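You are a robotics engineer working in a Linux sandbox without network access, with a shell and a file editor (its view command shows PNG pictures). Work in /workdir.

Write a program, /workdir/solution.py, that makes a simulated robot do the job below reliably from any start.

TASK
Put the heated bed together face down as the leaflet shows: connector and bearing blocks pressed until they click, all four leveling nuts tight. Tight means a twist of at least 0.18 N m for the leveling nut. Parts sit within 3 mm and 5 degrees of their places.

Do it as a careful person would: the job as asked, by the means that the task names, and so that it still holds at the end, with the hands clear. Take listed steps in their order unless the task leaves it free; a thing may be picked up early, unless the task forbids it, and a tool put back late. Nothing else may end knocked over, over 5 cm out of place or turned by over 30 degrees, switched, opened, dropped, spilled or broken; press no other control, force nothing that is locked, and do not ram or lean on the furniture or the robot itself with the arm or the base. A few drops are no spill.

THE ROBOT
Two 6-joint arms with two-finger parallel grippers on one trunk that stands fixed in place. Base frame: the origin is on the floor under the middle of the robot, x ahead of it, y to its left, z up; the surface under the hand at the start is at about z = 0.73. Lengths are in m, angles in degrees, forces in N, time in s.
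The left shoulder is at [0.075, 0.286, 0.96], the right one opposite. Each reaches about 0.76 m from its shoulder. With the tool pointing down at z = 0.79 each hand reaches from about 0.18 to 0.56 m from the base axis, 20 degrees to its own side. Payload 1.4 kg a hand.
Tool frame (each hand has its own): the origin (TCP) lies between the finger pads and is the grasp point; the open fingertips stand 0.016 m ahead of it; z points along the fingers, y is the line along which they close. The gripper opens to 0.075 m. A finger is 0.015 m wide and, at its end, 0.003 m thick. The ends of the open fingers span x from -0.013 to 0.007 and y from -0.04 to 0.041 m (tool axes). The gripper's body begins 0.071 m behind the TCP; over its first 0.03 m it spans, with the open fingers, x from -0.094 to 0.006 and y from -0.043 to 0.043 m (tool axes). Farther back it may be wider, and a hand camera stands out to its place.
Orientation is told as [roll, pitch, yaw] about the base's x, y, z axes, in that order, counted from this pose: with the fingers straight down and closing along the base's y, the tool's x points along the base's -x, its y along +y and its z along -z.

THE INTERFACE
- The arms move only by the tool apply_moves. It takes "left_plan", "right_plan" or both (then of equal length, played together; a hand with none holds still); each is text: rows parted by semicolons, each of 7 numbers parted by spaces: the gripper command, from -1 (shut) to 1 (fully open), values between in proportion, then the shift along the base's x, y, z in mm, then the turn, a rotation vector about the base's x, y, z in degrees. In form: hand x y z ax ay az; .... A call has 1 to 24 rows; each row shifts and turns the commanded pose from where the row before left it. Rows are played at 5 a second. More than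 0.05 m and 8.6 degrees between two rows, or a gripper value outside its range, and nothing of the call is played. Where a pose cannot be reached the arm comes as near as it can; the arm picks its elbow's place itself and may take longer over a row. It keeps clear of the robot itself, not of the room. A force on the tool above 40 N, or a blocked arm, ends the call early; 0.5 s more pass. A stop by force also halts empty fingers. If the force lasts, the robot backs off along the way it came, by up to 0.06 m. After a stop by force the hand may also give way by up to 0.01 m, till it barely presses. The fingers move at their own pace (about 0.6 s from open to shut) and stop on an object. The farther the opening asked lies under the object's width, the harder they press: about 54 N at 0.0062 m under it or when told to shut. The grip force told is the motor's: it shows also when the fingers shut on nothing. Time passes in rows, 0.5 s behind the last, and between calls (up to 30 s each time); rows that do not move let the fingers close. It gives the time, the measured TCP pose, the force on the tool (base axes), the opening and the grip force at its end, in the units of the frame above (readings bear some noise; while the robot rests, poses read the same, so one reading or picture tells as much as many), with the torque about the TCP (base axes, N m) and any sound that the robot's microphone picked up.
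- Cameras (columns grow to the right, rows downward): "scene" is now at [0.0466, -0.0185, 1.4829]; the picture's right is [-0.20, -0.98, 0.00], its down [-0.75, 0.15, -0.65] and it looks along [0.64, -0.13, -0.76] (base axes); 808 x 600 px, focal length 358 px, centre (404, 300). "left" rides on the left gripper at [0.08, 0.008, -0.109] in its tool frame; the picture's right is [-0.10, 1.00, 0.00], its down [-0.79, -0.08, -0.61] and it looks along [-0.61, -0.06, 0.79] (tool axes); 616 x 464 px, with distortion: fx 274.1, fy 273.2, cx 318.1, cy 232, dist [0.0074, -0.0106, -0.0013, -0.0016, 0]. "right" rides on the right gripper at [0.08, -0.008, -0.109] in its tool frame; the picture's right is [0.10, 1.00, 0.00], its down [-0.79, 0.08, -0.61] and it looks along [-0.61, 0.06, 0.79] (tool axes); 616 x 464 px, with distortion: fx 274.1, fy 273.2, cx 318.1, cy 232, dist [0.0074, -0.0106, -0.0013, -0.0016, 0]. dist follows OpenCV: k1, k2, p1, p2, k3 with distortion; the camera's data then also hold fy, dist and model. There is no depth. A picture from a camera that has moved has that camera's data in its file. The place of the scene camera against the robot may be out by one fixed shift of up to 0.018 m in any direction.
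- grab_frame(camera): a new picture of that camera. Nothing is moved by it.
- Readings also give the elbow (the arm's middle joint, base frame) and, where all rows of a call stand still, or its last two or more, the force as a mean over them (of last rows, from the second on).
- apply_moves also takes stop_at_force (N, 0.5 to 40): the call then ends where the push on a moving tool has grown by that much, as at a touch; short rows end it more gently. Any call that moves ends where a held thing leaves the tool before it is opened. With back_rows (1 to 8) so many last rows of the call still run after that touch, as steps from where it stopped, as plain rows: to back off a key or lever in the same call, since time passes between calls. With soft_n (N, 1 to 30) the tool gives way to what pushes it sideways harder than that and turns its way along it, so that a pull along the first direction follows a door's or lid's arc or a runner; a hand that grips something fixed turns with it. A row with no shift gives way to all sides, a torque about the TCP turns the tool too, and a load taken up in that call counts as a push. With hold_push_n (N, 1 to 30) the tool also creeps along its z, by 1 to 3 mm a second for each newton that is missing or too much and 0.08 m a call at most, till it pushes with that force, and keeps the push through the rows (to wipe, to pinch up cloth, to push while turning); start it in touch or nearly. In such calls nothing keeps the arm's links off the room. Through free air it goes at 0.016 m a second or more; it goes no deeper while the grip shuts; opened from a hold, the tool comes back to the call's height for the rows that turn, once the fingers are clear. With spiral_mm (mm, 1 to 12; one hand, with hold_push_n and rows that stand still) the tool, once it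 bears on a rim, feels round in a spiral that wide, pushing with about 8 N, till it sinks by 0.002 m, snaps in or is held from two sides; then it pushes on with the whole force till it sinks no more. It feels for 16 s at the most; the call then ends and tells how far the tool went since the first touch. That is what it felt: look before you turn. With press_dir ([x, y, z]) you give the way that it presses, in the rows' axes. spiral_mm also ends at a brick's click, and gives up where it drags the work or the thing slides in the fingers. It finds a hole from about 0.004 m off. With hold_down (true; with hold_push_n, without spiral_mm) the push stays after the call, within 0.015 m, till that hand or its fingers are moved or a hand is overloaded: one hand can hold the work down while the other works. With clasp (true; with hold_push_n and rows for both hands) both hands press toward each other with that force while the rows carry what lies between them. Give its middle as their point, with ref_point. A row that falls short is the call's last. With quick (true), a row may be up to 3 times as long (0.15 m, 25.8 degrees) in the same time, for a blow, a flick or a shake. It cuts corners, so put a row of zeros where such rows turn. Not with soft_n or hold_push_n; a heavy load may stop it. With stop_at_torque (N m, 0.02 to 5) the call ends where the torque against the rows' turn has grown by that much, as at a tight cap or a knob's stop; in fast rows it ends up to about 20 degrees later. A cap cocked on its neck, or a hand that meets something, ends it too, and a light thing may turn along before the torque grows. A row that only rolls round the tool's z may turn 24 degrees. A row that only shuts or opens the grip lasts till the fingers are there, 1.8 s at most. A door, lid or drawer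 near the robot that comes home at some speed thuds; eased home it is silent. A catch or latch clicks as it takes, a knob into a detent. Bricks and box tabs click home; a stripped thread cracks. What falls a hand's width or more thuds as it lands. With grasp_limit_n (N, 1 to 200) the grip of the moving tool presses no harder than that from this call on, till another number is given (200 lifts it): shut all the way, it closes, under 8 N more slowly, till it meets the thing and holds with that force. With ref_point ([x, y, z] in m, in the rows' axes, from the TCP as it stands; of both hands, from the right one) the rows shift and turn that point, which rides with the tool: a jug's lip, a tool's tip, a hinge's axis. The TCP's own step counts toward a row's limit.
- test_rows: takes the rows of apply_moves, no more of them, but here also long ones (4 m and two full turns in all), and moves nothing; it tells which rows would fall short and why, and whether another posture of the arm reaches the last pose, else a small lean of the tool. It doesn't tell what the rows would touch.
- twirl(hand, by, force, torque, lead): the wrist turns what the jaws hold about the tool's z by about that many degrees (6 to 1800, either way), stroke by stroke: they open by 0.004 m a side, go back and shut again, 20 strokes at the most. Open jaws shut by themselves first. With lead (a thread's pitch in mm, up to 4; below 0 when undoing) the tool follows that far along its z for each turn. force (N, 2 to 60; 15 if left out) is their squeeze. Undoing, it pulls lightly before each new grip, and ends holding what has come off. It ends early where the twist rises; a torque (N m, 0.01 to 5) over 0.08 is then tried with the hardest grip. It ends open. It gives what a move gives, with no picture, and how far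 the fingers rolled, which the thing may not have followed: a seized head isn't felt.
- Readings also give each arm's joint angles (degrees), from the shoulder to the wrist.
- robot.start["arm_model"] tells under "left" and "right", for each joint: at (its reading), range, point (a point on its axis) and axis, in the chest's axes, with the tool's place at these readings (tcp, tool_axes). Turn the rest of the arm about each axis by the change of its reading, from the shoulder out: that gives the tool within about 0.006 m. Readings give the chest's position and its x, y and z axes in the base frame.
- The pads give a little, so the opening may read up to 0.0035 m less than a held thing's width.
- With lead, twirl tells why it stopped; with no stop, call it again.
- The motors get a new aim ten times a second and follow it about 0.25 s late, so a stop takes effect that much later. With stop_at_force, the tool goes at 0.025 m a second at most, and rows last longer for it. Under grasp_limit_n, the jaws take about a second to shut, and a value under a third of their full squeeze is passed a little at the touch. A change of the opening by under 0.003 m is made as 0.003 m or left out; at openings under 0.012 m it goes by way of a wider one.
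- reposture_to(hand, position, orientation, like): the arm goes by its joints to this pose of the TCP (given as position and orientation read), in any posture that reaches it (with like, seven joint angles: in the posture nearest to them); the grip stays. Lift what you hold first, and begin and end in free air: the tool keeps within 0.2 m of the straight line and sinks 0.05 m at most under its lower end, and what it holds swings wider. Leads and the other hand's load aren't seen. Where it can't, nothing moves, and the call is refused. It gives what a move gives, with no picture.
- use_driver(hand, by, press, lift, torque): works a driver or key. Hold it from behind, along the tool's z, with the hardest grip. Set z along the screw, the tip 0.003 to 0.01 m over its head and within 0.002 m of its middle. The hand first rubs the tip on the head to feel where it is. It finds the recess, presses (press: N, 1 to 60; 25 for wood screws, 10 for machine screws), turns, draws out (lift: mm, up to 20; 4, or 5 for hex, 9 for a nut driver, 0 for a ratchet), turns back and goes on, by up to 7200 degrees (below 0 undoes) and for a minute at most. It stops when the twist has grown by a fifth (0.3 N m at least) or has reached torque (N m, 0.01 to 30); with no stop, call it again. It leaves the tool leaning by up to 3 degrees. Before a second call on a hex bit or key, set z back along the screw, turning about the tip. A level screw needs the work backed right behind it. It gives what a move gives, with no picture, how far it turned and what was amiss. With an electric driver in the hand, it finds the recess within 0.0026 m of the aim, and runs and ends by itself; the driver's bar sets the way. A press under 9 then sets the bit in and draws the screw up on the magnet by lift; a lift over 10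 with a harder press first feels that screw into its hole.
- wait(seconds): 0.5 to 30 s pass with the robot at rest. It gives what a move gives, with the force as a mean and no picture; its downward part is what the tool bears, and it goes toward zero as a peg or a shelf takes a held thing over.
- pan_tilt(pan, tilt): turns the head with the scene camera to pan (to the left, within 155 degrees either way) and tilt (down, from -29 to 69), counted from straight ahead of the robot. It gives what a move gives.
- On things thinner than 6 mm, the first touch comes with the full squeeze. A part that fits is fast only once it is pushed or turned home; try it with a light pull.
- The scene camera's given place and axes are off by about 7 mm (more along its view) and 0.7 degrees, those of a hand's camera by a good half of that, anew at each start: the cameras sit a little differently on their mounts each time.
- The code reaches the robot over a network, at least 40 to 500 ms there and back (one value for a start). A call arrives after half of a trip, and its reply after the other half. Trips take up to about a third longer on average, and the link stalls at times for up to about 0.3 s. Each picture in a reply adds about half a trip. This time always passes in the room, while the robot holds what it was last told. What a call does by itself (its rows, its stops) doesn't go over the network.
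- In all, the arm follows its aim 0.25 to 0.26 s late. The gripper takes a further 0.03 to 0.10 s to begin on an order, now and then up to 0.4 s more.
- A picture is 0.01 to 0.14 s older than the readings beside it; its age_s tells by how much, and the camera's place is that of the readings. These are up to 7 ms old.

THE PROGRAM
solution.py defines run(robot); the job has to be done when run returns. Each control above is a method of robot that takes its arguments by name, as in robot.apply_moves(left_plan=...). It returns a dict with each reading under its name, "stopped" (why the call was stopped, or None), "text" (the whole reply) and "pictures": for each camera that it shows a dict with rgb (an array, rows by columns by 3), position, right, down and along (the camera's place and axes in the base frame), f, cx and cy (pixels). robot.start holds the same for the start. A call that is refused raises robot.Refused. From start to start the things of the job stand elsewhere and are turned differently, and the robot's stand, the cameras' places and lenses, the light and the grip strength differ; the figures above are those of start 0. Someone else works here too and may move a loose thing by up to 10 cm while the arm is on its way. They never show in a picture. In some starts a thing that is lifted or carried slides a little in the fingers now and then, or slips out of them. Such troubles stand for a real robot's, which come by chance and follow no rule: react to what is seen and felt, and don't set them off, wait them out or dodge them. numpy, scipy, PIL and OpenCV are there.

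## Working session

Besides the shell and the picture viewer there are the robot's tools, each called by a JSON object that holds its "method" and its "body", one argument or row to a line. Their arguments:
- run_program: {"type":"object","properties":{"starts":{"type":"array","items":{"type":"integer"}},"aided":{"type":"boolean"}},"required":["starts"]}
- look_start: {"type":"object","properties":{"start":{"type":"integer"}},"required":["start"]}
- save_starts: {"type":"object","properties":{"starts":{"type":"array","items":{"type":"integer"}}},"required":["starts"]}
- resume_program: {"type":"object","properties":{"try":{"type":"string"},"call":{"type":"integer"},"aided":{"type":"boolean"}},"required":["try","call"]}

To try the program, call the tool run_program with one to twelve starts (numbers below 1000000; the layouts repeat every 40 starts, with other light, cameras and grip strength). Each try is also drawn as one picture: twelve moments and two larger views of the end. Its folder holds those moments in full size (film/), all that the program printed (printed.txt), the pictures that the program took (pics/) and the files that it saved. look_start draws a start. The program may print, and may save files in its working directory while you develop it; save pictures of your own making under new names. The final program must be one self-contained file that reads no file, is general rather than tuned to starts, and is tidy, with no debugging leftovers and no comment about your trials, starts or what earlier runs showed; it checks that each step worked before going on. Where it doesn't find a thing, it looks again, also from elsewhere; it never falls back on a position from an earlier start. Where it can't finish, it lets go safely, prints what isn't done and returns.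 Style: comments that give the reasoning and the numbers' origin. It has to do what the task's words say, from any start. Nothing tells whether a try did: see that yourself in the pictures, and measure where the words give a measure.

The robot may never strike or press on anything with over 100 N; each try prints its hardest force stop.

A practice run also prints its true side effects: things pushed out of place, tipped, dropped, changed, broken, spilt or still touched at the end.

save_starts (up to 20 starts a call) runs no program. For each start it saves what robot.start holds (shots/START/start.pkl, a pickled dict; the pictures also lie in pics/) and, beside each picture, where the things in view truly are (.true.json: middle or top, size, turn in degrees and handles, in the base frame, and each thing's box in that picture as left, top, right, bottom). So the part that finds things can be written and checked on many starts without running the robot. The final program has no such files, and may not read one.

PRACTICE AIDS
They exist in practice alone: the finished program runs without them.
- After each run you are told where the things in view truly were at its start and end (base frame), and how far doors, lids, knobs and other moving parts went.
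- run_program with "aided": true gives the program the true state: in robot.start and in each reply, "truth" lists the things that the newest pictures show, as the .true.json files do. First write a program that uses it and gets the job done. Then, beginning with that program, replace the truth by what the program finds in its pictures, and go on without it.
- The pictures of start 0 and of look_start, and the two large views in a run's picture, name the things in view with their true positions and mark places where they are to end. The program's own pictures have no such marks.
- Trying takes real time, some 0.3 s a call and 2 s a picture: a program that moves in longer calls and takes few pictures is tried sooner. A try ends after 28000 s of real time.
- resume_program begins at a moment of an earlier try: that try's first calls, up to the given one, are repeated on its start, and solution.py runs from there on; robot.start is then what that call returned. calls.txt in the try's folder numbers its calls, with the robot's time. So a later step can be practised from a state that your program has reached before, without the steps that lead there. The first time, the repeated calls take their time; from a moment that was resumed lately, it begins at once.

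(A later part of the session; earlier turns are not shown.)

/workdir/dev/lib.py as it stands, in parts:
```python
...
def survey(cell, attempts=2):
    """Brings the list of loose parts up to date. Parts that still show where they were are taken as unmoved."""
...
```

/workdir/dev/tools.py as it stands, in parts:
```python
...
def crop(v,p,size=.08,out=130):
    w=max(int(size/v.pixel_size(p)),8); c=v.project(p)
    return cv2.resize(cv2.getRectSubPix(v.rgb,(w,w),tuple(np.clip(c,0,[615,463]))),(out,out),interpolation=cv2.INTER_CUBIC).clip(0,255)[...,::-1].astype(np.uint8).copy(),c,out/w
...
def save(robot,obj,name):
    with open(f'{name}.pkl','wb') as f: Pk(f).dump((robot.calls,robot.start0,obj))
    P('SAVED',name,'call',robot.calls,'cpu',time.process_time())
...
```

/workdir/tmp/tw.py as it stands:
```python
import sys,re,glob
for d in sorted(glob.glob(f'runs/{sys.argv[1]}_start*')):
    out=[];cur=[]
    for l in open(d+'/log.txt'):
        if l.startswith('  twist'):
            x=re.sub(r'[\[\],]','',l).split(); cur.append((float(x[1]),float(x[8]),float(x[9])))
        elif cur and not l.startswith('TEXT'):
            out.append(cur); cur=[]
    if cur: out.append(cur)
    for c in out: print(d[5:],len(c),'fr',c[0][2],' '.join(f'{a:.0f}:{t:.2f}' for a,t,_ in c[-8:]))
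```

```bash
cd /workdir && grep -n "" runs/037_start74/log.txt | grep -v "stroke\|  nut \|twist" | sed -n '1,400p' | grep -n -i "nut" | cut -c1-230 | head -50; grep -n "" runs/037_start74/log.txt | sed -n '368,384p' | cut -c1-230
```

```text
16:16:spots leveling nut [(0.96, 533, -175), (0.93, 385, -298), (0.91, 625, -53), (0.37, 525, 485), (0.26, 480, 485), (0.22, 288, -533)]
17:17:examine leveling nut False 0.69 [ 532.5 -175.   752. ] [ 532.7 -173.9  748.2] tilt 0.0 #98 TRUE-mine [ 1.  -0.5 -0.2] tilt 0 yaw -0
18:18:examine leveling nut False 0.68 [ 385.  -297.5  752. ] [ 385.7 -297.2  748.2] tilt 0.0 #102 TRUE-mine [ 0.8 -0.8 -0.2] tilt 0 yaw -0
19:19:examine leveling nut False 0.66 [625.  -52.5 752. ] [623.1 -52.2 748.2] tilt 0.0 #106 TRUE-mine [-0.2  0.6 -0.2] tilt 0 yaw -0
20:20:examine leveling nut False 0.18 [525. 485. 740.] [530.7 486.8 717.7] tilt 90.0 #111 TRUE-mine [  93.5 -538.2   30.3] tilt 0 yaw -0
21:21:examine leveling nut False 0.19 [480. 485. 740.] [483.5 475.2 749. ] tilt 90.0 #115 TRUE-mine [ 140.6 -526.5   -1. ] tilt 0 yaw -0
22:22:examine leveling nut False 0.08 [ 287.5 -532.5  740. ] [ 289.6 -535.7  749. ] tilt 90.0 #120 TRUE-mine [ 96.3 237.8  -1. ] tilt 0 yaw 0
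23:23:examine leveling nut False 0.64 [ 650. -265.  740.] [ 648.8 -268.4  747.3] tilt 41.73 #124 TRUE-mine [ 2.8  3.  -1.3] tilt 46 yaw 0
223:223:===== 1054.8 leveling nut final cost 1.13 right from [ 532.7 -173.9  748.2] 0.0 to [400.2 -88.3 773.8] 0.0 tilts 18.0 18.0 [-3.6  0.  18.6] 38.0 [ 34.  32. 109.  20.  -1.   2.]
224:224:  take leveling nut 0.69 [-0.2  1.  -0.   0.  -0.  -0. ] 61 open 66.0 room 13.93 gap [ -1.1   2.4 -17.5  -0.1   0.3   0.1] #521 TRUE-mine [-0.7 -0.3 -0.2] tilt 0 yaw 0
225:225:  take leveling nut 0.64 [ 0.5 -0.1 -0.   0.  -0.  -0. ] 53 open 66.0 room 13.93 gap [ 0.6 -0.6 -0.9 -1.  -0.5 -0. ] #528 TRUE-mine [-1.1 -0.3 -0.2] tilt 0 yaw -0
238:274:===== 1475.1 leveling nut final cost 2.19 right from [623.1 -52.2 748.2] 0.0 to [369.1  15.3 773.8] 0.0 tilts 30.0 30.0 [-5.7  0.  19.5] 38.0 [ 47.  31. 112.   5.  -0.   3.]
239:275:  take leveling nut 0.61 [ 2.1  0.6  0.   0.  -0.  -0. ] 0 open 66.0 room 11.59 gap [  5.9   2.3 -11.9   0.4  -0.9   0.1] #702 TRUE-mine [-2.7 -0.8 -0.2] tilt 0 yaw -0
240:276:  take leveling nut 0.61 [ 0.4  0.5  0.   0.  -0.   0.2] 0 open 66.0 room 11.59 gap [ 0.8  0.4  0.1  0.3 -0.3  0.1] #709 TRUE-mine [-3.1 -1.3 -0.2] tilt 0 yaw -0
254:327:===== 1937.6 leveling nut final cost 1.52 right from [ 385.7 -297.2  748.2] 0.0 to [475.2  48.7 773.8] 0.0 tilts 18.0 18.0 [-3.6  0.  18.6] 38.0 [42. 63. 51. 46.  1.  7.]
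255:328:  take leveling nut 0.72 [-0.2  0.5  0.  -0.  -0.   0.3] 85 open 66.0 room 13.99 gap [  0.4   0.3 -15.6   0.1  -0.2   0.3] #887 TRUE-mine [-3.2  0.6 -0.2] tilt 0 yaw 0
256:329:  take leveling nut 0.69 [ 0.5 -0.1  0.   0.  -0.   0.2] 74 open 66.0 room 13.99 gap [-0.9 -0.1 -0.7 -0.   0.2  0.4] #892 TRUE-mine [-3.7  0.9 -0.2] tilt 0 yaw -0
268:375:===== 1998.2 leveling nut  cost 7.7 right from [ 648.8 -268.4  747.3] 41.73 to [ 422.5 -321.3  761. ] 90.0 tilts 44.16 6.0 [-9.   0.   8.6] 38.0 [-13.  37. 108.  35.   5. -74.]
269:376:  take leveling nut 0.71 [ 0.2  1.1 -0.  -0.   0.  -1.4] 0 open 61.0 room 6.66 gap [  0.7   1.4 -35.9  -0.   -0.3  -1.1] #1042 TRUE-mine [ 1.5  1.8 -1.3] tilt 46 yaw -0
270:377:  take leveling nut 0.58 [ 0.2  1.6 -0.  -0.   0.  -0.7] 0 open 61.0 room 6.66 gap [ 0.3  1.9 -0.3 -0.3 -0.7 -1.2] #1056 TRUE-mine [ 1.3  0.3 -1.2] tilt 46 yaw 0
275:382:examine leveling nut False 0.58 [ 425.  -325.9  765.6] [ 421.6 -332.   761. ] tilt 90.01 #1073 TRUE-mine [-0.3  2.7  0. ] tilt 90 yaw -0
276:383:===== 2404.5 leveling nut final cost 4.57 right from [ 421.6 -332.   761. ] 90.01 to [507.  -59.9 773.8] 0.0 tilts 42.01 48.0 [-8.5  0.  15.4] 38.0 [ 23.  40. 108. -10.  27.  30.]
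277:384:  take leveling nut 0.5 [-1.3 -0.5  0.   0.   0.   1. ] 0 open 66.0 room 13.48 gap [  0.5  -0.6 -32.4  -0.2  -0.5   1.2] #1077 TRUE-mine [1.1 3.2 0. ] tilt 90 yaw 0
278:385:  take leveling nut 0.52 [ 0.2  0.1 -0.   0.  -0.  -0.6] 0 open 66.0 room 13.48 gap [ 0.6  0.3  0.6 -0.3 -0.2 -0.5] #1079 TRUE-mine [0.9 3.2 0. ] tilt 90 yaw -0
289:397:TROUBLE the leveling nut or the plate is not where it should be @ do do screw_down approach look 2462.8 assemble do
291:399:  in place? leveling nut 0.5 [-0.4 -0.8 -2.3 -0.8 -2.5 -0. ] 47 #1113 TRUE-mine [-4.   0.7  2. ] tilt 158 yaw 0
292:400:  in place? leveling nut 0.26 [-1.1 -0.  -0.6 -0.5 -1.9 -0. ] 130 #1115 TRUE-mine [-4.   0.7  2. ] tilt 158 yaw 0
293:401:spots leveling nut [(0.65, 420, -80), (0.58, 488, 20), (0.58, 370, 17), (0.48, 503, -45), (0.46, 388, 42), (0.46, 480, 47)]
294:402:examine leveling nut False 0.36 [487.5  20.  752. ] [479.8  13.5 761. ] tilt 90.0 #1134 TRUE-mine [-3.8 34.  16. ] tilt 0 yaw 0
295:403:examine leveling nut True 0.35 [487.5  20.  752. ] [484.6   9.2 768.2] tilt 117.57 #1137 TRUE-mine [-8.7 38.5  8.8] tilt 0 yaw -0
296:404:examine leveling nut False 0.38 [387.5  42.5 752. ] [390.8  30.2 759.4] tilt 0.0 #1141 TRUE-mine [-20.8 -12.1  17.6] tilt 0 yaw -0
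297:405:examine leveling nut True 0.44 [387.5  42.5 752. ] [402.2  45.4 760.6] tilt 66.89 #1143 TRUE-mine [-32.2 -27.3  16.4] tilt 0 yaw -0
300:408:TROUBLE no grip brings the leveling nut to its place @ do do mount choose_carry 2561.4 assemble do
302:410:spots leveling nut [(0.68, 420, -85), (0.67, 393, 35), (0.61, 490, 17), (0.56, 420, -55), (0.53, 390, 0), (0.48, 510, -55)]
368:  twist 10.33 -7.93 [1.3, 0.1, 14.7] [0.05, -0.03, 0.26] 0.06
369:  twist 13.67 -11.4 [0.5, -1.1, 14.7] [0.14, -0.03, 0.28] 0.06
370:  twist 16.33 -14.02 [1.0, -0.5, 15.0] [0.12, -0.04, 0.35] 0.06
371:  twist 18.33 -15.76 [0.4, -1.7, 13.2] [0.05, -0.09, 0.35] 0.06
372:  twist 20.33 -18.1 [-0.3, -0.8, 14.3] [0.07, -0.06, 0.39] 0.06
373:  twist 22.33 -19.84 [1.0, 0.1, 15.4] [0.1, -0.04, 0.37] 0.06
374:SAVED c12_1037 call 1037 cpu 102.92
375:===== 1998.2 leveling nut  cost 7.7 right from [ 648.8 -268.4  747.3] 41.73 to [ 422.5 -321.3  761. ] 90.0 tilts 44.16 6.0 [-9.   0.   8.6] 38.0 [-13.  37. 108.  35.   5. -74.]
376:  take leveling nut 0.71 [ 0.2  1.1 -0.  -0.   0.  -1.4] 0 open 61.0 room 6.66 gap [  0.7   1.4 -35.9  -0.   -0.3  -1.1] #1042 TRUE-mine [ 1.5  1.8 -1.3] tilt 46 yaw -0
377:  take leveling nut 0.58 [ 0.2  1.6 -0.  -0.   0.  -0.7] 0 open 61.0 room 6.66 gap [ 0.3  1.9 -0.3 -0.3 -0.7 -1.2] #1056 TRUE-mine [ 1.3  0.3 -1.2] tilt 46 yaw 0
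378:  shut 36.6 38.0 31.0
379:   look 0.2 0  moved [-2.1  2.8  0.5  0.   0.  -0.1] 0 #1060 TRUE-mine [ 6.7  0.8 -3.1] tilt 40 yaw -0
380:   look 0.31 0  moved [0. 0. 0. 0. 0. 0.] 1 #1065 TRUE-mine [-1.8 -1.6 -5.8] tilt 88 yaw 0
381:  set [ 2.5  1.6  4.6 -0.1  0.   0.1]
382:examine leveling nut False 0.58 [ 425.  -325.9  765.6] [ 421.6 -332.   761. ] tilt 90.01 #1073 TRUE-mine [-0.3  2.7  0. ] tilt 90 yaw -0
383:===== 2404.5 leveling nut final cost 4.57 right from [ 421.6 -332.   761. ] 90.01 to [507.  -59.9 773.8] 0.0 tilts 42.01 48.0 [-8.5  0.  15.4] 38.0 [ 23.  40. 108. -10.  27.  30.]
384:  take leveling nut 0.5 [-1.3 -0.5  0.   0.   0.   1. ] 0 open 66.0 room 13.48 gap [  0.5  -0.6 -32.4  -0.2  -0.5   1.2] #1077 TRUE-mine [1.1 3.2 0. ] tilt 90 yaw 0
```

```bash
cd /workdir && cat src/65_survey.py src/40_finding.py
```

```text
# ---------------------------------------------------------------------------
# Keeping track of the loose parts, which may also be dropped or moved by others.
# ---------------------------------------------------------------------------

FITS = 0.38  # a part's edges match with 0.5 to 1, anything else with under 0.2


def missing(cell, kind):
    return kind.count - sum(part.kind is kind for part in cell.loose + cell.mounted)


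def known_parts(cell):
    return cell.loose + [Part(part.kind, cell.plate @ part.pose) for part in cell.mounted]


def examine(cell, kind, point, thorough=False):
    """Looks closely at the point from two sides. If that leaves a doubt, or with thorough shows nothing, also from
    a third. A part of this kind that is there is entered among the loose ones and returned."""
    arm = cell.nearer_arm(point)
    blockers = [(shape, T) for shape, T in cell.assembly() if norm(T[:3, 3] - point) < shape.radius + 0.06]
    views = [cell.look_at(arm, point)]
    for last in (False, True):
        views.append(cell.look_at(arm, point, views))
        T, score = fit_part(kind, views, cell.board, point, blockers, last)
        part = Part(kind, T)
        P('examine', kind.name, last, score, point * 1e3, part.centre * 1e3, 'tilt', deg(angle_between(T[:3, 2], UP)), truth_gap(cell, part)); shot(views[-1], kind, T, f'ex {score:.2f}')  #D
        if any(p.kind is kind and norm(p.centre - part.centre) < 10 * MM for p in known_parts(cell)):
            return None
        if score > (FITS if last else FITS + 0.1):
            cell.loose.append(part)
            if kind is CARRIAGE and not cell.fixtures:
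                cell.fixtures.append((RAILS, T))
            return part
        if score < 0.22 and not thorough:
            break
    return None


def overview(cell, attempt):
    """Three wide pictures of each half of the board and what lies round it; at each attempt from elsewhere."""
    random, views = np.random.default_rng(attempt), []
    for out, arm in zip((-1, 1), cell.arms.values()):
        for x, y in ((0.08, -0.14), (0.31, -0.13), (0.2, 0.08)):
            point = apply(cell.board, np.r_[(out * x, y) + random.uniform(-0.06, 0.06, 2) * (attempt > 0), 0])
            point[0] = max(point[0], 0.28)
            if viewpoints(arm, point, rad(22), 0.3):
                views.append(cell.look_at(arm, point, distance=0.3))
    return views


def survey(cell, attempts=2):
    """Brings the list of loose parts up to date. Parts that still show where they were are taken as unmoved."""
    for attempt in range(len(cell.mishaps), len(cell.mishaps) + attempts):
        kinds = [kind for kind in KINDS if sum(part.kind is kind for part in cell.mounted) < kind.count]
        found = spots(overview(cell, attempt), cell.board, kinds) if kinds else {}
        for kind, candidates in found.items():
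            places = [point for _, point in candidates]
            P('spots', kind.name, [(round(float(s), 2), *(p[:2] * 1e3).round().astype(int).tolist()) for s, p in candidates[:kind.count + 2]])  #D
            for part in [part for part in cell.loose if part.kind is kind]:
                if part in cell.doubtful or all(norm((point - part.centre)[:2]) > 15 * MM for point in places):
                    cell.loose.remove(part)
                    places.insert(0, part.centre)
            misses = []
            for point in places:
                taken = [p for p in known_parts(cell) if norm((p.centre - point)[:2]) < (p.kind.spot or 0.02) + 5 * MM]
                if missing(cell, kind) and len(misses) < 4 and not taken:
                    if all(norm(point - other) > 10 * MM for other in misses):
                        if not examine(cell, kind, point, thorough=attempt > 0):
                            misses.append(point)
        cell.doubtful = []
        if not any(missing(cell, kind) for kind in KINDS):
            return


# ---------------------------------------------------------------------------
# Finding the parts: first as spots in a view from above that is put together
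# from several pictures, then exactly, by fitting their edges.
# ---------------------------------------------------------------------------

CELL = 2.5 * MM
MAP_X, MAP_Y = np.meshgrid(np.arange(0.17, 0.84, CELL), np.arange(-0.6, 0.6, CELL), indexing="ij")


def from_above(views, heights, images):
    """Lays images(view), a list of them, onto the table's map and averages over the views, the sharper ones
    counting more. Gives the maps, and where any view saw the table."""
    points = np.stack([MAP_X, MAP_Y, heights + 0 * MAP_X], -1).astype(np.float32)
    total, weights = 0, 0
    for view in views:
        pixels, ray = view.project(points).astype(np.float32), view.eye - points
        distance = np.linalg.norm(ray, axis=-1)
        weight = view.shows(pixels) * (ray[..., 2] / distance) ** 3 / distance
        total = total + np.array([sample(image.astype(np.float32), pixels) for image in images(view)]) * weight
        weights = weights + weight
    return (total / np.maximum(weights, 1e-9)).astype(np.float32), weights > 0.2


def outline_match(image, shape, turns, band):
    """The pose on the map where the image is highest in a band within the shape's outline and lowest in one
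    around it, and that contrast."""
    n = int((shape.radius + band) / CELL) + 2
    best, cells = (-np.inf, None), np.stack(np.mgrid[-n:n + 1, -n:n + 1], -1).reshape(-1, 2) * CELL
    for turn in turns:
        points = np.c_[cells, np.full(len(cells), shape.corners[:, 2].min() + 2 * MM)] @ rot_z(turn)
        inside = (shape.distance(points) < 0).reshape(2 * n + 1, -1).astype(np.uint8)
        square = np.ones((2 * round(band / CELL) + 1,) * 2, np.uint8)
        inner, outer = inside - cv2.erode(inside, square), cv2.dilate(inside, square) - inside
        scores = cv2.filter2D(image, -1, (inner / inner.sum() - outer / outer.sum()).astype(np.float32))
        i = np.unravel_index(scores.argmax(), scores.shape)
        best = max(best, (scores[i], pose(rot_z(turn), (MAP_X[i], MAP_Y[i], BOARD_Z))), key=lambda b: b[0])
    return best[::-1]


def find_board(views):
    (green,), _ = from_above(views, BOARD_Z, lambda view: [ramp(view.greenness(), 0.05, 0.15)])
    T, _ = outline_match(green, BOARD, rad(np.arange(0, 180, 4)), 25 * MM)
    T, contrast = outline_match(green, BOARD, heading(T) + rad(np.arange(-4, 4.1, 0.4)), 8 * MM)
    if contrast < 0.3:
        raise Trouble("the work board is not to be seen")
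    return T if T[0, 1] > 0 else T @ pose(rot_z(np.pi))


def ground(board, points):
    """The height of the board or the table under these points."""
    local = apply(inverse(board), points)
    return np.where((np.abs(local[..., :2]) < BOARD_HALF).all(-1), BOARD_Z, TABLE_Z)


def spots(views, board, kinds):
    """For each kind, the places that have its colour and size, as (strength, point), the clearest first."""
    def images(view):
        red, blue, light = view.colours
        return [view.tint(kind) for kind in kinds] + [ramp(blue + 0.15 * red, 0.1, -0.2) * ramp(red, 0.3, 0.5), light]

    def disc(image, inner, outer):
        distance = np.hypot(*np.mgrid[-16:17, -16:17]) * CELL
        kernel = ((distance >= inner) & (distance < outer)).astype(np.float32)
        return cv2.filter2D(image, -1, kernel / kernel.sum())

    heights = ground(board, np.stack([MAP_X, MAP_Y, 0 * MAP_X], -1)) + 10 * MM
    (*maps, brass, light), seen = from_above(views, heights, images)
    # Just behind the board stands the leaflet, with pictures of all the parts.
    local = apply(inverse(board), np.stack([MAP_X, MAP_Y, 0 * MAP_X], -1))
    seen &= local[..., 1] < 0.185
    found = {}
    for kind, image in zip(kinds, maps):
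        if kind is CARRIAGE:
            T, contrast = outline_match(image * seen, kind.shape, rad(np.arange(0, 180, 5)), 10 * MM)
            found[kind] = [(contrast, T[:3, 3] + 12 * MM * UP)]
            continue
        around = disc(image, 1.3 * kind.spot, 2 * kind.spot)
        strength = disc(image, 0, kind.spot) - 1.5 * around
        if kind is NUT:  # shadows are dark, too, but have no brass in the middle
            strength = (strength + around) * ramp(disc(brass, 0, 7 * MM) - disc(brass, 9 * MM, 16 * MM), -0.03, 0.1)
        if kind is CONNECTOR:  # on the white table only its shading gives it away
            even = cv2.medianBlur(np.clip(light * 100 + 128, 0, 255).astype(np.uint8), 21) / 100 - 1.28
            uneven = np.minimum(np.abs(light - even), 0.3).astype(np.float32)
            shading = disc(uneven, 0, 1.3 * kind.spot) - disc(uneven, 2 * kind.spot, 3 * kind.spot)
            strength = np.maximum(strength, 4 * shading * ramp(disc(image, 0, 1.5 * kind.spot), 0.5, 0.8))
        strength = strength * seen
        peaks = np.argwhere((strength >= cv2.dilate(strength, np.ones((11, 11)))) & (strength > 0.08))
        found[kind] = sorted(((strength[i, j], np.array([MAP_X[i, j], MAP_Y[i, j], heights[i, j]])) for i, j in peaks),
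                             key=lambda spot: -spot[0])
    return found


class Sight:
    """One picture, prepared for fitting one kind of part. blockers: (shape, pose) of what may hide it."""

    def __init__(self, view, kind, blockers=()):
        self.view, self.shape, self.blockers = view, kind.shape, blockers
        self.tint = view.tint(kind, 0.8).astype(np.float32)
        self.near_tint = 0.3 + 0.7 * cv2.dilate(self.tint, np.ones((5, 5)))
        smooth = blurred(view.rgb, 0.6)
        self.slopes = [cv2.Sobel(smooth, -1, dx, 1 - dx, scale=1 / 8) for dx in (1, 0)]

    def edges(self, T):
        """The edge points in sight, with their pixels and normals; and which lie on the outline, where the
        normal points outwards."""
        view, eye = self.view, apply(inverse(T), self.view.eye)
        points, tangents = self.shape.edges(eye)
        world = apply(T, points)
        pixels = view.project(world)
        keep = view.shows(pixels)
        if view.hand is not None:  # what stands out before the fingers is not hidden by them
            on_tool = apply(inverse(view.tool), world)
            keep |= (on_tool[:, 0] > 8 * MM) & (np.linalg.norm(on_tool, axis=1) < 50 * MM)
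        keep &= ~self.shape.hides(points, eye, -0.15 * MM)
        for shape, place in self.blockers:
            keep &= ~shape.hides(apply(inverse(place), world), apply(inverse(place), view.eye), -0.3 * MM)
        # Points that crowd together in the picture would count the same evidence many times.
        keep = np.flatnonzero(keep)
        keep = keep[np.unique(np.floor(pixels[keep] / 2) @ (1, 1024), return_index=True)[1]]
        keep.sort()
        points, tangents, pixels = points[keep], tangents[keep], pixels[keep]
        rays = unit(points - eye)
        sideways = unit(np.cross(rays, tangents))
        normals = unit(view.project(apply(T, points + 0.1 * MM * tangents)) - pixels) @ [[0, -1], [1, 0]]
        normals *= np.sign(((view.project(apply(T, points + 0.1 * MM * sideways)) - pixels) * normals).sum(1))[:, None]
        left, right = (self.shape.hides(points + s * MM * sideways + 0.2 * rays, eye, 0) for s in (1, -1))
        normals[left & ~right] *= -1
        return points, pixels, normals, left != right

    def crossing(self, pixels, normals):
        """How strongly the colour changes across these edges and not along them, 0 to 1."""
        gx, gy = (sample(slope, pixels) for slope in self.slopes)
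        nx, ny = normals[..., :1], normals[..., 1:]
        across, along = np.linalg.norm(gx * nx + gy * ny, axis=-1), np.linalg.norm(gx * ny - gy * nx, axis=-1)
        return np.maximum(across - along, 0) / (across + 12) * sample(self.near_tint, pixels)

    def match(self, T, shifts):
        """How well the part at T fits the picture for each of these shifts in pixels, about 0 to 1."""
        _, pixels, normals, outline = self.edges(T)
        if outline.sum() < 8:
            return np.zeros(len(shifts))
        if len(shifts) > 1:
            pixels, normals, outline = (a[::len(a) // 70 + 1] for a in (pixels, normals, outline))
        at = pixels + shifts[:, None]
        inside, outside = (sample(self.tint, (at + s * normals)[:, outline]) for s in (-2.5, 2.5))
        return self.crossing(at, normals).mean(1) + 0.3 * (inside - 0.7 * outside).mean(1)

    def score(self, T):
        return self.match(T, np.zeros((1, 2)))[0]

    def edge_points(self, T, reach):
        """For each edge point, the clearest change of colour within reach pixels; as a group for fit_pose."""
        points, pixels, normals, _ = self.edges(T)
        s = np.arange(-reach - 0.75, reach + 0.76, 0.25)
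        at = pixels[:, None] + normals[:, None] * s[:, None]
        profiles = sample(self.view.rgb, at, cv2.INTER_CUBIC)
        slope = np.linalg.norm(profiles[:, 4:] - profiles[:, :-4], axis=2)
        a, b, c = slope[:, :-2], slope[:, 1:-1], slope[:, 2:]
        worth = ((b >= a) & (b > c) & (b > 7)) * np.sqrt(b) * np.exp(-(s[3:-3] / reach) ** 2)
        worth = worth * sample(self.near_tint, at[:, 3:-3])
        pick = np.arange(len(points)), worth.argmax(1)
        offset = s[3:-3][pick[1]] + 0.125 * (a - c)[pick] / np.minimum((a - 2 * b + c)[pick], -1e-6)
        found = worth[pick] > 0
        targets = pixels + normals * offset[:, None]
        return self.view, inverse(self.view.pose), points[found], targets[found], normals[found]


def refine(sights, expected, doubt, start=None, reaches=(4, 3, 2, 1.5, 1.5)):
    """The pose that fits the edges best, given its expected value and covariance (about the part's middle);
    and how well it fits."""
    middle = pose(p=sights[0].shape.centre)
    step = np.zeros(6) if start is None else difference(start @ middle, expected @ middle)
    for reach in reaches:
        T = moved(expected @ middle, step) @ inverse(middle)
        groups = [sight.edge_points(T, reach) for sight in sights]
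        groups = [(view, into, points - middle[:3, 3], *rest) for view, into, points, *rest in groups]
        step, _, _ = fit_pose(expected @ middle, doubt, step, groups, reach / 3, rounds=2)
    T = moved(expected @ middle, step) @ inverse(middle)
    return T, np.mean([sight.score(T) for sight in sights])


def spread(shift, turn, axes=np.eye(3), lever=np.zeros(3)):
    """A pose's covariance from its doubts along and about these axes, in mm and degrees.
    lever: from the point about which the thing turns to its middle."""
    A = np.kron(np.eye(2), axes)
    A[:3, 3:] = np.cross(axes.T, lever).T
    return A @ np.diag(np.r_[np.multiply(shift, (MM,) * 3), rad(np.multiply(turn, (1,) * 3))] ** 2) @ A.T


def likely_poses(sights, turns, point, reach, count):
    """Tries the part in each of these turns within reach of the point. Gives the best few poses."""
    centre, tried = sights[0].shape.centre, []
    for R in turns:
        T, score = pose(R, point - R @ centre), 0
        normal, wanted = np.diag([1e-3, 1e-3, 0.02]), np.zeros(3)  # with one picture, the height stays
        for sight in sights:
            size = sight.view.pixel_size(point)
            steps = np.arange(-reach / size, reach / size + 1, 2)
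            shifts = np.stack(np.meshgrid(steps, steps), -1).reshape(-1, 2)
            scores = sight.match(T, shifts)
            score += scores.max()
            J = (sight.view.project(point + MM * np.eye(3)) - sight.view.project(point)).T / MM * size
            normal, wanted = normal + J.T @ J, wanted + J.T @ shifts[scores.argmax()] * size
        tried.append((score, shifted(T, np.linalg.solve(normal, wanted))))
    best = []
    for _, T in sorted(tried, key=lambda t: -t[0]):
        if len(best) < count and all(norm(difference(T, other)[3:]) > rad(16) for other in best):
            best.append(T)
    return best


def board_edge(board, point):
    """How far the point lies outside the board's nearest edge, and that edge's outward direction."""
    local = apply(inverse(board), point)[:2]
    beyond = np.abs(local) - BOARD_HALF
    axis = beyond.argmax()
    return beyond[axis], board[:3, axis] * np.sign(local[axis])


def laid_flat(kind, T):
    """T turned about the part's middle into the rest that it is within 7 degrees of; None if there is none."""
    for rest in kind.rests:
        up = T[:3, :3] @ rest[2]
        if not kind.period and abs(rest[2, 2]) < 0.5:  # a round part may lie on any line of its side
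            up = unit(UP - T[:3, 2] * T[2, 2])
        if angle_between(up, UP) < rad(7):
            return turned(T, turn_onto(up, UP), apply(T, kind.shape.centre))
    return None


def headings(kind, rest, step):
    """The turns about the vertical that make a difference to a part that lies this way."""
    span = kind.period if abs(rest[2, 2]) > 0.99 else np.pi if kind in (SHORT_SPACER, TALL_SPACER) else 2 * np.pi
    return np.arange(0, max(span - 1e-6, 1e-6), step)


def sunk(kind, T, board):
    """Whether the part would stick in the board or the table, by more than both are known to."""
    points = apply(T, kind.shape.points)
    inside = (np.abs(apply(inverse(board), points)[:, :2]) < BOARD_HALF - 6 * MM).all(1)
    return (points[:, 2] < np.where(inside, BOARD_Z, TABLE_Z) - 4 * MM).any()


def fit_part(kind, views, board, point, blockers, thorough):
    """The pose of a part that lies near the point, and how well that fits the pictures. Parts lie flat or lean
    on the board's edge; thorough also tries further from the point, and leaning any way."""
    sights, leans = [Sight(view, kind, blockers) for view in views], [np.eye(3)]
    beyond, outward = board_edge(board, point)
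    if thorough:
        leans += [rot(rot_z(a)[0] * rad(27)) for a in rad(np.arange(0, 360, 72))]
    elif abs(beyond) < kind.shape.radius + 6 * MM and kind is not CARRIAGE:
        leans += [rot(np.cross(UP, outward) * rad(lean)) for lean in (18, 36)]
    step, fits = min(rad(15), 4 * MM / kind.shape.radius) * (1.5 if thorough else 1), []
    for rests in (kind.rests[:1], kind.rests[1:]):  # the other rests are tried unless upright fits beyond doubt
        turns = [lean @ rot_z(turn) @ rest for rest in rests for turn in headings(kind, rest, step) for lean in leans]
        if turns and not any(score > 0.8 for _, score in fits):
            starts = likely_poses(sights, turns, point, (22 if thorough else 11) * MM, 5)
            for T, score in (refine(sights, start, spread(4, 12)) for start in starts):
                # From most sides a block or nut looks the same upside down, which is by far the rarer way to lie.
                fits.append((T, score * (0.6 if sunk(kind, T, board) else 0.85 if T[2, 2] < -0.7 else 1)))
    T, score = max(fits, key=lambda fit: fit[1])
    flat = laid_flat(kind, T)
    if flat is None:
        return T, score
    # What all but lies flat does lie flat, and its height is then known better than the pictures tell it.
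    level, kept = refine(sights, flat, spread(2, (0.02, 0.02, 5)), reaches=(2, 1.5, 1.5))
    if kept < 0.85 * score:
        return T, score
    sink = ground(board, apply(level, kind.shape.centre)) - lowest(kind, level)
    if kind is CARRIAGE and sink < -5 * MM:
        sink -= RAILS.corners[:, 2].min()
    return shifted(level, sink * UP * (abs(sink) < 5 * MM)), kept
```

```bash
cd /workdir && python3 - <<'E'
import glob,os,sys
from PIL import Image
def files(run):
    calls=[int(l.split()[0]) for l in open(f'/workdir/runs/{run}/calls.txt') if 'grab_frame' in l]
    fs=sorted(glob.glob(f'/workdir/runs/{run}/pics/*.png'),key=lambda f:int(os.path.basename(f).split('_')[0])); fs=[f for f in fs if not os.path.basename(f).startswith('000')]
    return dict(zip(calls[-len(fs):],fs))
d=files('037_start74'); sel=[c for c in d if 1042<=c<=1116]; print(sel)
sel=[1056,1060,1065,1071,1073,1077,1082,1086,1096,1103,1113,892]
sel=[c if c in d else min(d,key=lambda k:abs(k-c)) for c in sel]; print(sel)
W=Image.new('RGB',(4*400,3*340))
for i,c in enumerate(sel):
    im=Image.open(d[c]).convert('RGB').crop((218,110,418,280)).resize((400,340),Image.LANCZOS); W.paste(im,((i%4)*400,(i//4)*340))
W.save('tmp/m.jpg',quality=90)
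E
```

```text
[1042, 1056, 1060, 1065, 1071, 1073, 1077, 1079, 1082, 1086, 1091, 1094, 1096, 1103, 1106, 1109, 1111, 1113, 1115]
[1056, 1060, 1065, 1071, 1073, 1077, 1082, 1086, 1096, 1103, 1113, 892]
```

View /workdir/tmp/m.jpg

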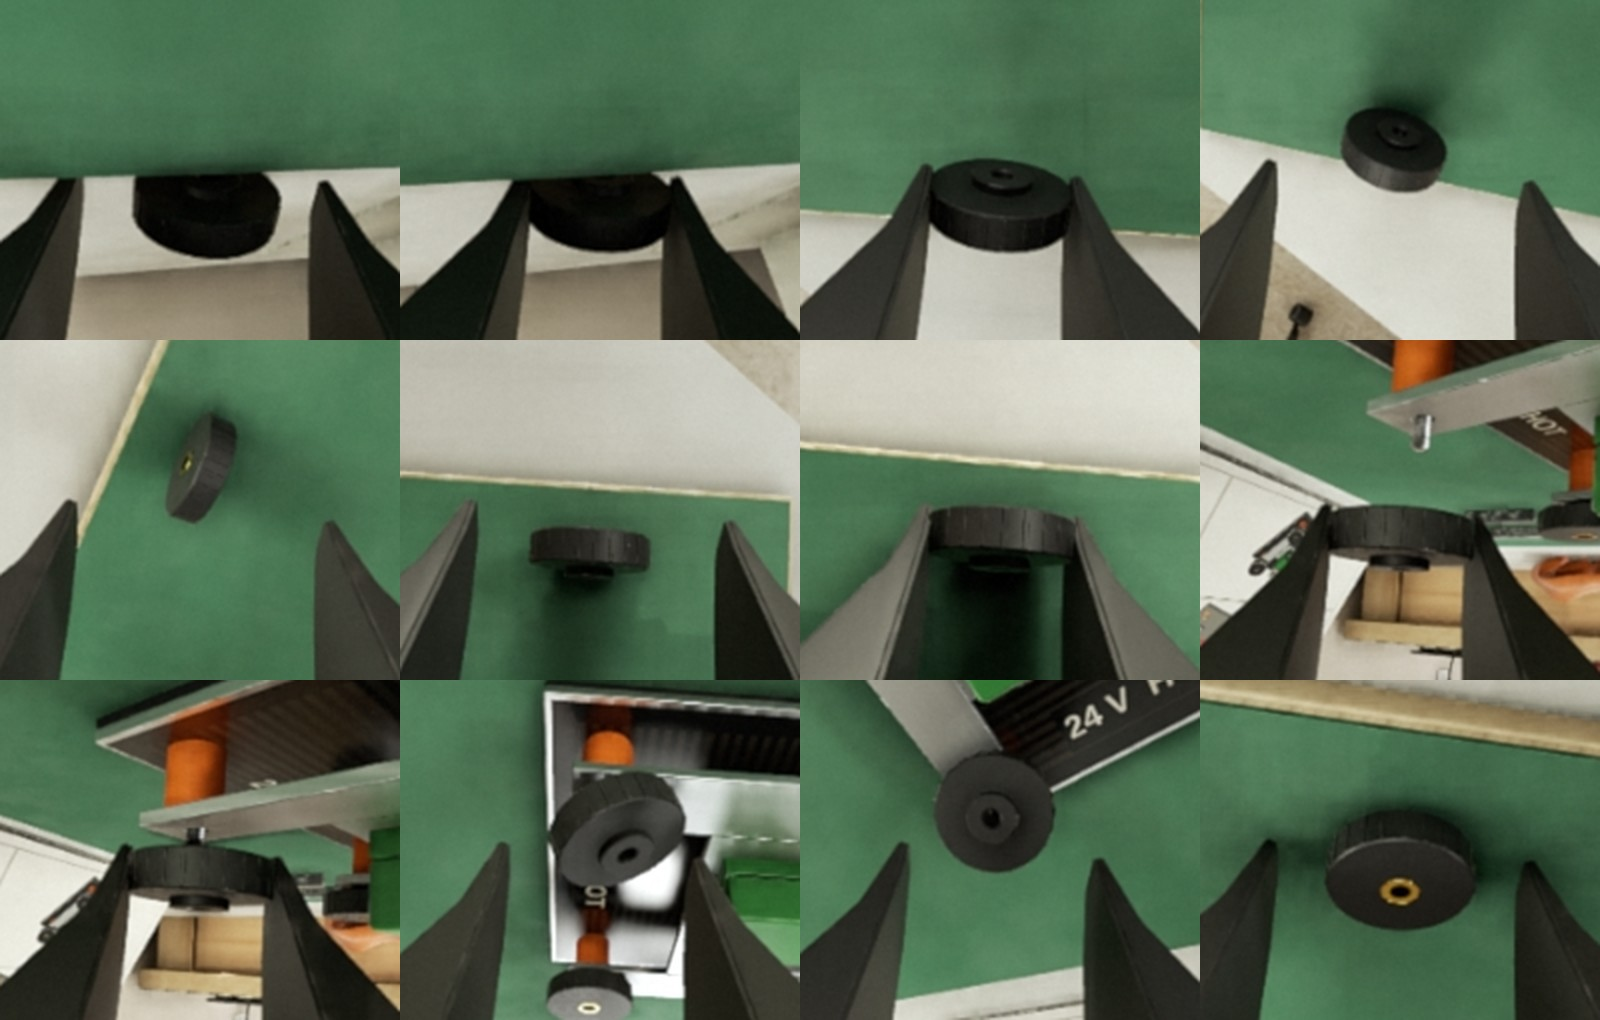

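```bash
cd /workdir
python3 tmp/tw.py 037 | cut -c1-200; grep -n "" runs/037_start72/log.txt | sed -n '150,166p' | cut -c1-200; echo; grep -n "" runs/037_start63/log.txt | sed -n '183,202p;306,340p' | cut -c1-200
```

```text
037_start63 10 fr 0.04 16:0.28 18:0.32 20:0.33 22:0.30 24:0.36 26:0.31 28:0.33 30:0.36
037_start63 5 fr 0.06 8:0.26 11:0.26 15:0.34 17:0.37 19:0.40
037_start63 11 fr 0.07 21:0.31 23:0.34 25:0.34 27:0.37 29:0.36 31:0.36 33:0.39 35:0.42
037_start63 2 fr 0.07 8:0.44 10:0.45
037_start66 2 fr 0.06 8:0.44 10:0.48
037_start66 29 fr 0.05 86:0.31 88:0.33 90:0.36 92:0.31 94:0.34 96:0.33 98:0.34 100:0.37
037_start69 9 fr 0.06 11:0.31 13:0.30 15:0.32 17:0.35 19:0.35 21:0.36 23:0.37 25:0.39
037_start69 8 fr 0.05 8:0.24 12:0.28 14:0.32 16:0.33 18:0.31 20:0.32 22:0.38 24:0.38
037_start69 8 fr 0.05 8:0.16 14:0.25 18:0.29 20:0.28 22:0.34 24:0.34 26:0.36 28:0.38
037_start69 2 fr 0.05 8:0.40 10:0.43
037_start71 9 fr 0.06 13:0.31 15:0.29 17:0.36 19:0.35 21:0.35 23:0.36 25:0.37 27:0.42
037_start71 8 fr 0.07 8:0.24 12:0.27 15:0.30 18:0.32 20:0.33 22:0.39 24:0.36 26:0.37
037_start71 7 fr 0.05 8:0.22 12:0.26 15:0.34 17:0.28 20:0.36 22:0.35 24:0.39
037_start72 9 fr 0.06 11:0.25 15:0.29 17:0.34 19:0.33 21:0.32 23:0.34 25:0.36 27:0.40
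037_start72 8 fr 0.05 8:0.24 12:0.28 14:0.26 17:0.30 19:0.31 21:0.31 23:0.36 25:0.41
037_start72 2 fr 0.07 8:0.46 10:0.50
037_start72 4 fr 0.05 8:0.32 10:0.34 12:0.36 14:0.36
037_start74 7 fr 0.06 8:0.29 10:0.37 12:0.33 14:0.35 16:0.34 18:0.35 20:0.38
037_start74 8 fr 0.07 8:0.27 11:0.30 14:0.28 17:0.32 19:0.29 21:0.38 23:0.34 25:0.39
037_start74 7 fr 0.06 8:0.29 10:0.26 14:0.28 16:0.35 18:0.35 20:0.39 22:0.37
037_start75 8 fr 0.04 8:0.27 10:0.25 14:0.23 18:0.32 20:0.29 22:0.30 24:0.37 26:0.40
037_start75 8 fr 0.07 8:0.23 13:0.28 16:0.36 18:0.34 20:0.37 22:0.35 24:0.42 26:0.42
037_start75 23 fr 0.06 128:0.07 136:0.06 144:0.07 152:0.05 160:0.06 168:0.08 176:0.04 184:0.04
037_start75 8 fr 0.06 8:0.23 12:0.23 17:0.27 20:0.32 22:0.30 24:0.34 26:0.39 28:0.39
037_start75 5 fr 0.05 8:0.28 10:0.32 12:0.31 14:0.36 16:0.43
037_start76 11 fr 0.06 17:0.35 19:0.34 21:0.34 23:0.30 25:0.37 27:0.28 29:0.26 33:0.40
037_start76 9 fr 0.06 16:0.23 20:0.22 25:0.22 29:0.26 33:0.25 36:0.32 38:0.37 40:0.37
037_start76 6 fr 0.05 8:0.27 11:0.30 13:0.29 15:0.30 17:0.37 19:0.37
037_start76 8 fr 0.06 8:0.29 10:0.34 12:0.30 14:0.27 17:0.27 20:0.30 22:0.36 24:0.37
037_start77 11 fr 0.06 20:0.31 22:0.31 24:0.33 26:0.35 28:0.34 30:0.36 32:0.40 34:0.43
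037_start77 6 fr 0.06 8:0.25 12:0.31 14:0.28 16:0.35 18:0.40 20:0.37
037_start77 5 fr 0.04 8:0.26 11:0.27 13:0.31 15:0.38 17:0.37
037_start78 9 fr 0.06 13:0.25 17:0.29 19:0.31 21:0.31 23:0.34 25:0.31 27:0.37 29:0.38
037_start78 10 fr 0.06 16:0.29 18:0.24 22:0.34 24:0.32 26:0.35 28:0.36 30:0.39 32:0.43
037_start78 9 fr 0.06 14:0.26 17:0.24 21:0.31 23:0.28 26:0.32 28:0.34 30:0.37 32:0.43
037_start78 6 fr 0.05 8:0.25 11:0.33 13:0.34 15:0.34 17:0.39 19:0.42
150:  in place? tall spacer 0.81 [-0.4 -0.1  0.1 -1.9 -0.2  0. ] 61 #444 TRUE-mine [-0.7  0.   0.2] tilt 0 yaw 0
151:SAVED c04_444 call 444 cpu 55.47
152:===== 809.5 tall spacer final cost 1.69 left from [392.4 333.4 751. ] 0.0 to [ 410.2 -169.4  748.8] 0.0 tilts 30.0 30.0 [-4.5  0.  19.8] 16.0 [-54.  63.  58.  26.  -2.   1.]
153:  take tall spacer 0.03 [-0.  -0.8 -0.  -0.  -0.   0. ] 0 open 44.0 room 14.3 gap [  1.6   0.8 -18.6   0.3  -0.1   0.4] #449 TRUE-mine [24.1 49.6  0. ] tilt 0 yaw 0
154:TROUBLE the tall spacer is no longer where it was @ do do mount take 861.8 assemble do
155:  in place? strain relief 0.74 [-0.5  0.6  0.1 -0.3 -0.7  0.5] 91 #457 TRUE-mine [ 0.2  0.7 -0.3] tilt 0 yaw 0
156:  in place? short spacer 0.75 [ 0.5 -0.3  0.3  1.1 -0.7  0. ] 84 #459 TRUE-mine [-0.   0.3 -0.3] tilt 0 yaw -0
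157:  in place? tall spacer 0.88 [-0.5 -0.3  1.3  1.  -1.  -0. ] 148 #462 TRUE-mine [-0.7  0.   0.2] tilt 0 yaw 0
158:spots tall spacer [(0.9, 368, 165), (0.86, 415, 382), (0.79, 518, -160), (0.46, 475, 537), (0.43, 435, 507)]
159:examine tall spacer False 0.06 [392.4 333.4 751. ] [379.  329.  747.4] tilt 90.0 #481 TRUE-mine [35.2 53.1  3.6] tilt 0 yaw -0
160:examine tall spacer True 0.08 [392.4 333.4 751. ] [372.5 333.1 748. ] tilt 99.2 #483 TRUE-mine [41.6 49.   3. ] tilt 0 yaw 0
161:examine tall spacer False 0.96 [415.  382.5 752. ] [414.4 382.  751. ] tilt 0.0 #487 TRUE-mine [-0.7  0.5 -0. ] tilt 0 yaw 0
162:spots carriage [(0.83, 600, 272)]
163:spots bearing block [(0.77, 315, -98), (0.77, 478, -233)]
164:spots leveling nut [(0.96, 643, -245), (0.92, 320, -13), (0.91, 320, 77), (0.91, 418, 220), (0.45, 590, 535), (0.38, 505, -160)]
165:SAVED c04_487 call 487 cpu 60.15
166:===== 937.4 tall spacer final cost 1.69 left from [414.4 382.  751. ] 0.0 to [ 408.6 -169.3  748.8] 0.0 tilts 30.0 30.0 [-4.5  0.  19.8] 16.0 [-54.  63.  59.  26.  -2.   1.]

183:===== 897.9 carriage final cost 3.29 left from [601.7 155.7 756. ] 0.01 to [ 467.6 -155.7  766.8] 0.0 tilts 24.0 24.0 [-55.   46.7  13.5] 22.0 [-50.  61.  59.  38.  -9. -18.]
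184:  take carriage 0.74 [1.2 2.  0.  0.  0.  0.2] 0 open 50.0 room 8.0 gap [  1.1   1.7 -17.4   0.2   0.2   0.2] #505 TRUE-mine [-3.  -2.8 -0. ] tilt 0 yaw 0
185:  take carriage 0.68 [ 1.2 -0.6  0.1  0.  -0.   0.5] 0 open 50.0 room 8.0 gap [ 1.4 -1.2  0.  -0.7  0.3  0.4] #511 TRUE-mine [-4.2 -2.2 -0.1] tilt 0 yaw -0
186:  shut 21.2 22.0 32.2
187:   look 0.69 0  moved [-2.4  0.1  0.   0.  -0.  -0. ] 0 #515 TRUE-mine [-1.7 -2.9 -0.4] tilt 0 yaw 0
188:TEXT #517 922.4 apply_moves ['stopped in row 5 (left hand): the held thing left the tool; the commanded pose is now the measured one']
189:TROUBLE the left arm was stopped on its way: stopped in row 5 (left hand): the held thing left the tool; the commanded pose is now the measured one @ do do mount put_on travel travel 922.4 assembl
190:  in place? carriage 0.09 [-0.1  0.3 -0.4 -0.6 -0.4  0.1] 141 #527 TRUE-mine [122.  314.  -15.8] tilt 0 yaw 71
191:  in place? carriage 0.09 [ 0.1  0.6 -0.7 -1.2 -0.8 -0.2] 127 #529 TRUE-mine [122.  314.  -15.8] tilt 0 yaw 71
192:spots carriage [(0.84, 598, 160)]
193:examine carriage False 0.88 [597.5 160.  754. ] [594.6 159.2 756. ] tilt 0.01 #548 TRUE-mine [-1.3  0.8 -0. ] tilt 0 yaw 1
194:spots bearing block [(0.76, 433, -338), (0.66, 328, -13)]
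195:spots leveling nut [(0.94, 343, -80), (0.94, 575, -283), (0.94, 583, -380), (0.75, 323, 80), (0.65, 618, 592), (0.59, 580, 592)]
196:SAVED c06_548 call 548 cpu 64.99
197:===== 984.9 carriage final cost 4.48 left from [594.6 159.2 756. ] 0.01 to [ 469.2 -153.2  766.8] 0.0 tilts 48.01 48.0 [-55.   48.7   9. ] 22.0 [-47.  48.  97. -10. -18. -15.]
198:  take carriage 0.62 [ 1.8  0.2  0.   0.  -0.   0.1] 0 open 50.0 room 11.0 gap [  1.7  -0.2 -20.5   0.   -0.2  -0.2] #552 TRUE-mine [-3.1  0.5 -0. ] tilt 0 yaw 1
199:  take carriage 0.58 [ 3.  -1.4  0.3  0.   0.  -0.4] 0 open 50.0 room 11.0 gap [ 2.5 -1.8  1.2 -0.5  0.4 -0.6] #556 TRUE-mine [-6.1  1.9 -0.3] tilt 0 yaw 1
200:  shut 21.6 22.0 29.7
201:   look 0.57 0  moved [-1.7 -0.1 -0.1 -0.1  0.   0.1] 0 #560 TRUE-mine [-4.4  2.4 -0.4] tilt 0 yaw 1
202:   look 0.6 86  moved [0. 0. 0. 0. 0. 0.] 1 #564 TRUE-mine [-1.1  2.7  0.6] tilt 2 yaw 0
306:  loosened 31.6 124 #760 TRUE-mine [-14.7  -4.5   1.4] tilt 15 yaw 0
307:  press 10 True [-0.3, 0.7, 13.8] [-0.   0.4  0.  -0.  -0.1 -0. ] []
308:  press 16 True [-0.4, -0.8, 21.3] [-0.1  0.9 -0.5  0.4 -0.2  0.1] []
309:  press 22 True [-0.2, -0.2, 27.1] [-0.   1.2 -0.4  0.5 -0.2  0.1] []
310:  press 28 True [-0.3, -0.3, 30.6] [ 0.1  2.1 -0.7  0.8 -0.2  0.1] []
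311:  press 34 True [2.6, -0.3, 10.0] [ 0.1  0.6 -0.8  0.7 -0.1 -0. ] []
312:  press 41 True [4.1, 2.1, 12.6] [-0.  -0.2  0.9 -0.4 -0.1  0.1] []
313:   look 0.28 86  moved [0. 0. 0. 0. 0. 0.] 7 #769 TRUE-mine [-15.4  -4.1   0.1] tilt 26 yaw -0
314:   look 0.32 111  moved [0. 0. 0. 0. 0. 0.] 0 #775 TRUE-mine [-14.7  -3.4   1.7] tilt 16 yaw 0
315:   look 0.3 105  moved [0. 0. 0. 0. 0. 0.] 0 #777 TRUE-mine [-14.9  -3.9   1.6] tilt 16 yaw -0
316:  try 1340.6 looks 3 miss [-0.  -0.5  0.   0.3 -0.   0. ] height 3.36
317:   look 0.98 122 S moved [  7.3  -0.8  -8.7  -3.4 -31.6   0.3] 7 #779 TRUE-mine [-15.8  -4.5  12.1] tilt 15 yaw -0
318:  at [  6.   -1.6  -7.4  -3.1 -30.8   0.3] read [ 6.  -1.9 -8.1] [-2.5, 0.6, 2.5]
319:   look 0.6 98  moved [0. 0. 0. 0. 0. 0.] 1 #781 TRUE-mine [-15.9  -4.5  12.3] tilt 15 yaw -0
320:TROUBLE the bearing block has shifted too far in the fingers @ do do mount put_on fit_block start_on line_up 1346.7 assemble do
321:   look 0.47 0  moved [0. 0. 0. 0. 0. 0.] 1 #786 TRUE-mine [  7.2 -18.7  11.6] tilt 20 yaw -0
322:  set [-6.1  8.3 -3.2 -0.8  0.9 -0. ]
323:examine bearing block False 0.11 [318.9   3.9 739.1] [323.4  -4.9 742.6] tilt 90.0 #798 TRUE-mine [ 10.5 -29.7   0.4] tilt 90 yaw 81
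324:examine bearing block True 0.18 [318.9   3.9 739.1] [324.8 -16.4 742.6] tilt 90.0 #800 TRUE-mine [  9.  -18.1   0.4] tilt 90 yaw 64
325:TROUBLE the bearing block is not where it was set down 1388.1 assemble take_stock free_hand set_down
326:  in place? carriage 0.93 [-0.3 -0.6  0.1 -0.3  0.1 -0.1] 177 #808 TRUE-mine [-1.  -1.   0.2] tilt 0 yaw 0
327:  in place? bearing block 0.03 [ 0.1 -1.2 -1.  -0.9 -0.8 -1.6] 175 #810 TRUE-mine [-41.7 -16.5  -0.6] tilt 0 yaw -1
328:  in place? bearing block 0.01 [-0.5  0.1  0.8 -0.   1.1  0.4] 142 #812 TRUE-mine [-41.7 -16.5  -0.6] tilt 0 yaw -1
329:spots bearing block [(0.66, 335, -33), (0.45, 468, -160), (0.19, 480, -128)]
330:examine bearing block False 0.55 [335.  -32.5 740. ] [333.6 -31.5 742.6] tilt 90.0 #830 TRUE-mine [-0.4 -1.7  0.4] tilt 90 yaw 24
331:spots leveling nut [(0.94, 575, -285), (0.93, 323, 77), (0.92, 580, -383), (0.91, 343, -83), (0.46, 525, -193), (0.41, 490, -93)]
332:SAVED c08_830 call 830 cpu 107.14
333:===== 1455.2 bearing block  cost 7.55 right from [333.6 -31.5 742.6] 90.0 to [ 427.6 -332.   754.6] 90.0 tilts 12.0 12.0 [ 5.9  0.  15.2] 32.0 [ -6.  35. 111.  27.  13.  63.]
334:  take bearing block 0.58 [ 1.   0.4 -0.  -0.  -0.  -1.7] 0 open 60.0 room 12.49 gap [  0.5  -0.  -29.7  -0.1   0.1  -1.7] #835 TRUE-mine [-1.  -1.9  0.4] tilt 90 yaw 12
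335:  take bearing block 0.6 [-0.6  0.9 -0.  -0.  -0.   0.7] 0 open 60.0 room 12.49 gap [-0.2 -0.1 -0.6 -0.2  0.1  0.7] #838 TRUE-mine [-0.6 -2.8  0.4] tilt 90 yaw -0
336:  shut 31.6 32.0 30.3
337:   look 0.56 0  moved [-0.4 -0.9 -0.   0.   0.1 -0.1] 0 #841 TRUE-mine [-0.8 -2.3  0.4] tilt 90 yaw 47
338:   look 0.78 0  moved [0. 0. 0. 0. 0. 0.] 1 #845 TRUE-mine [-1.7 -0.7  0.1] tilt 90 yaw -3
339:  set [ 1.1  0.3 -0.3 -0.1  0.1  0.3]
340:examine bearing block False 0.6 [ 422.6 -342.4  754.3] [ 420.8 -343.5  754.6] tilt 90.0 #855 TRUE-mine [0.5 0.1 0.4] tilt 90 yaw -83
```

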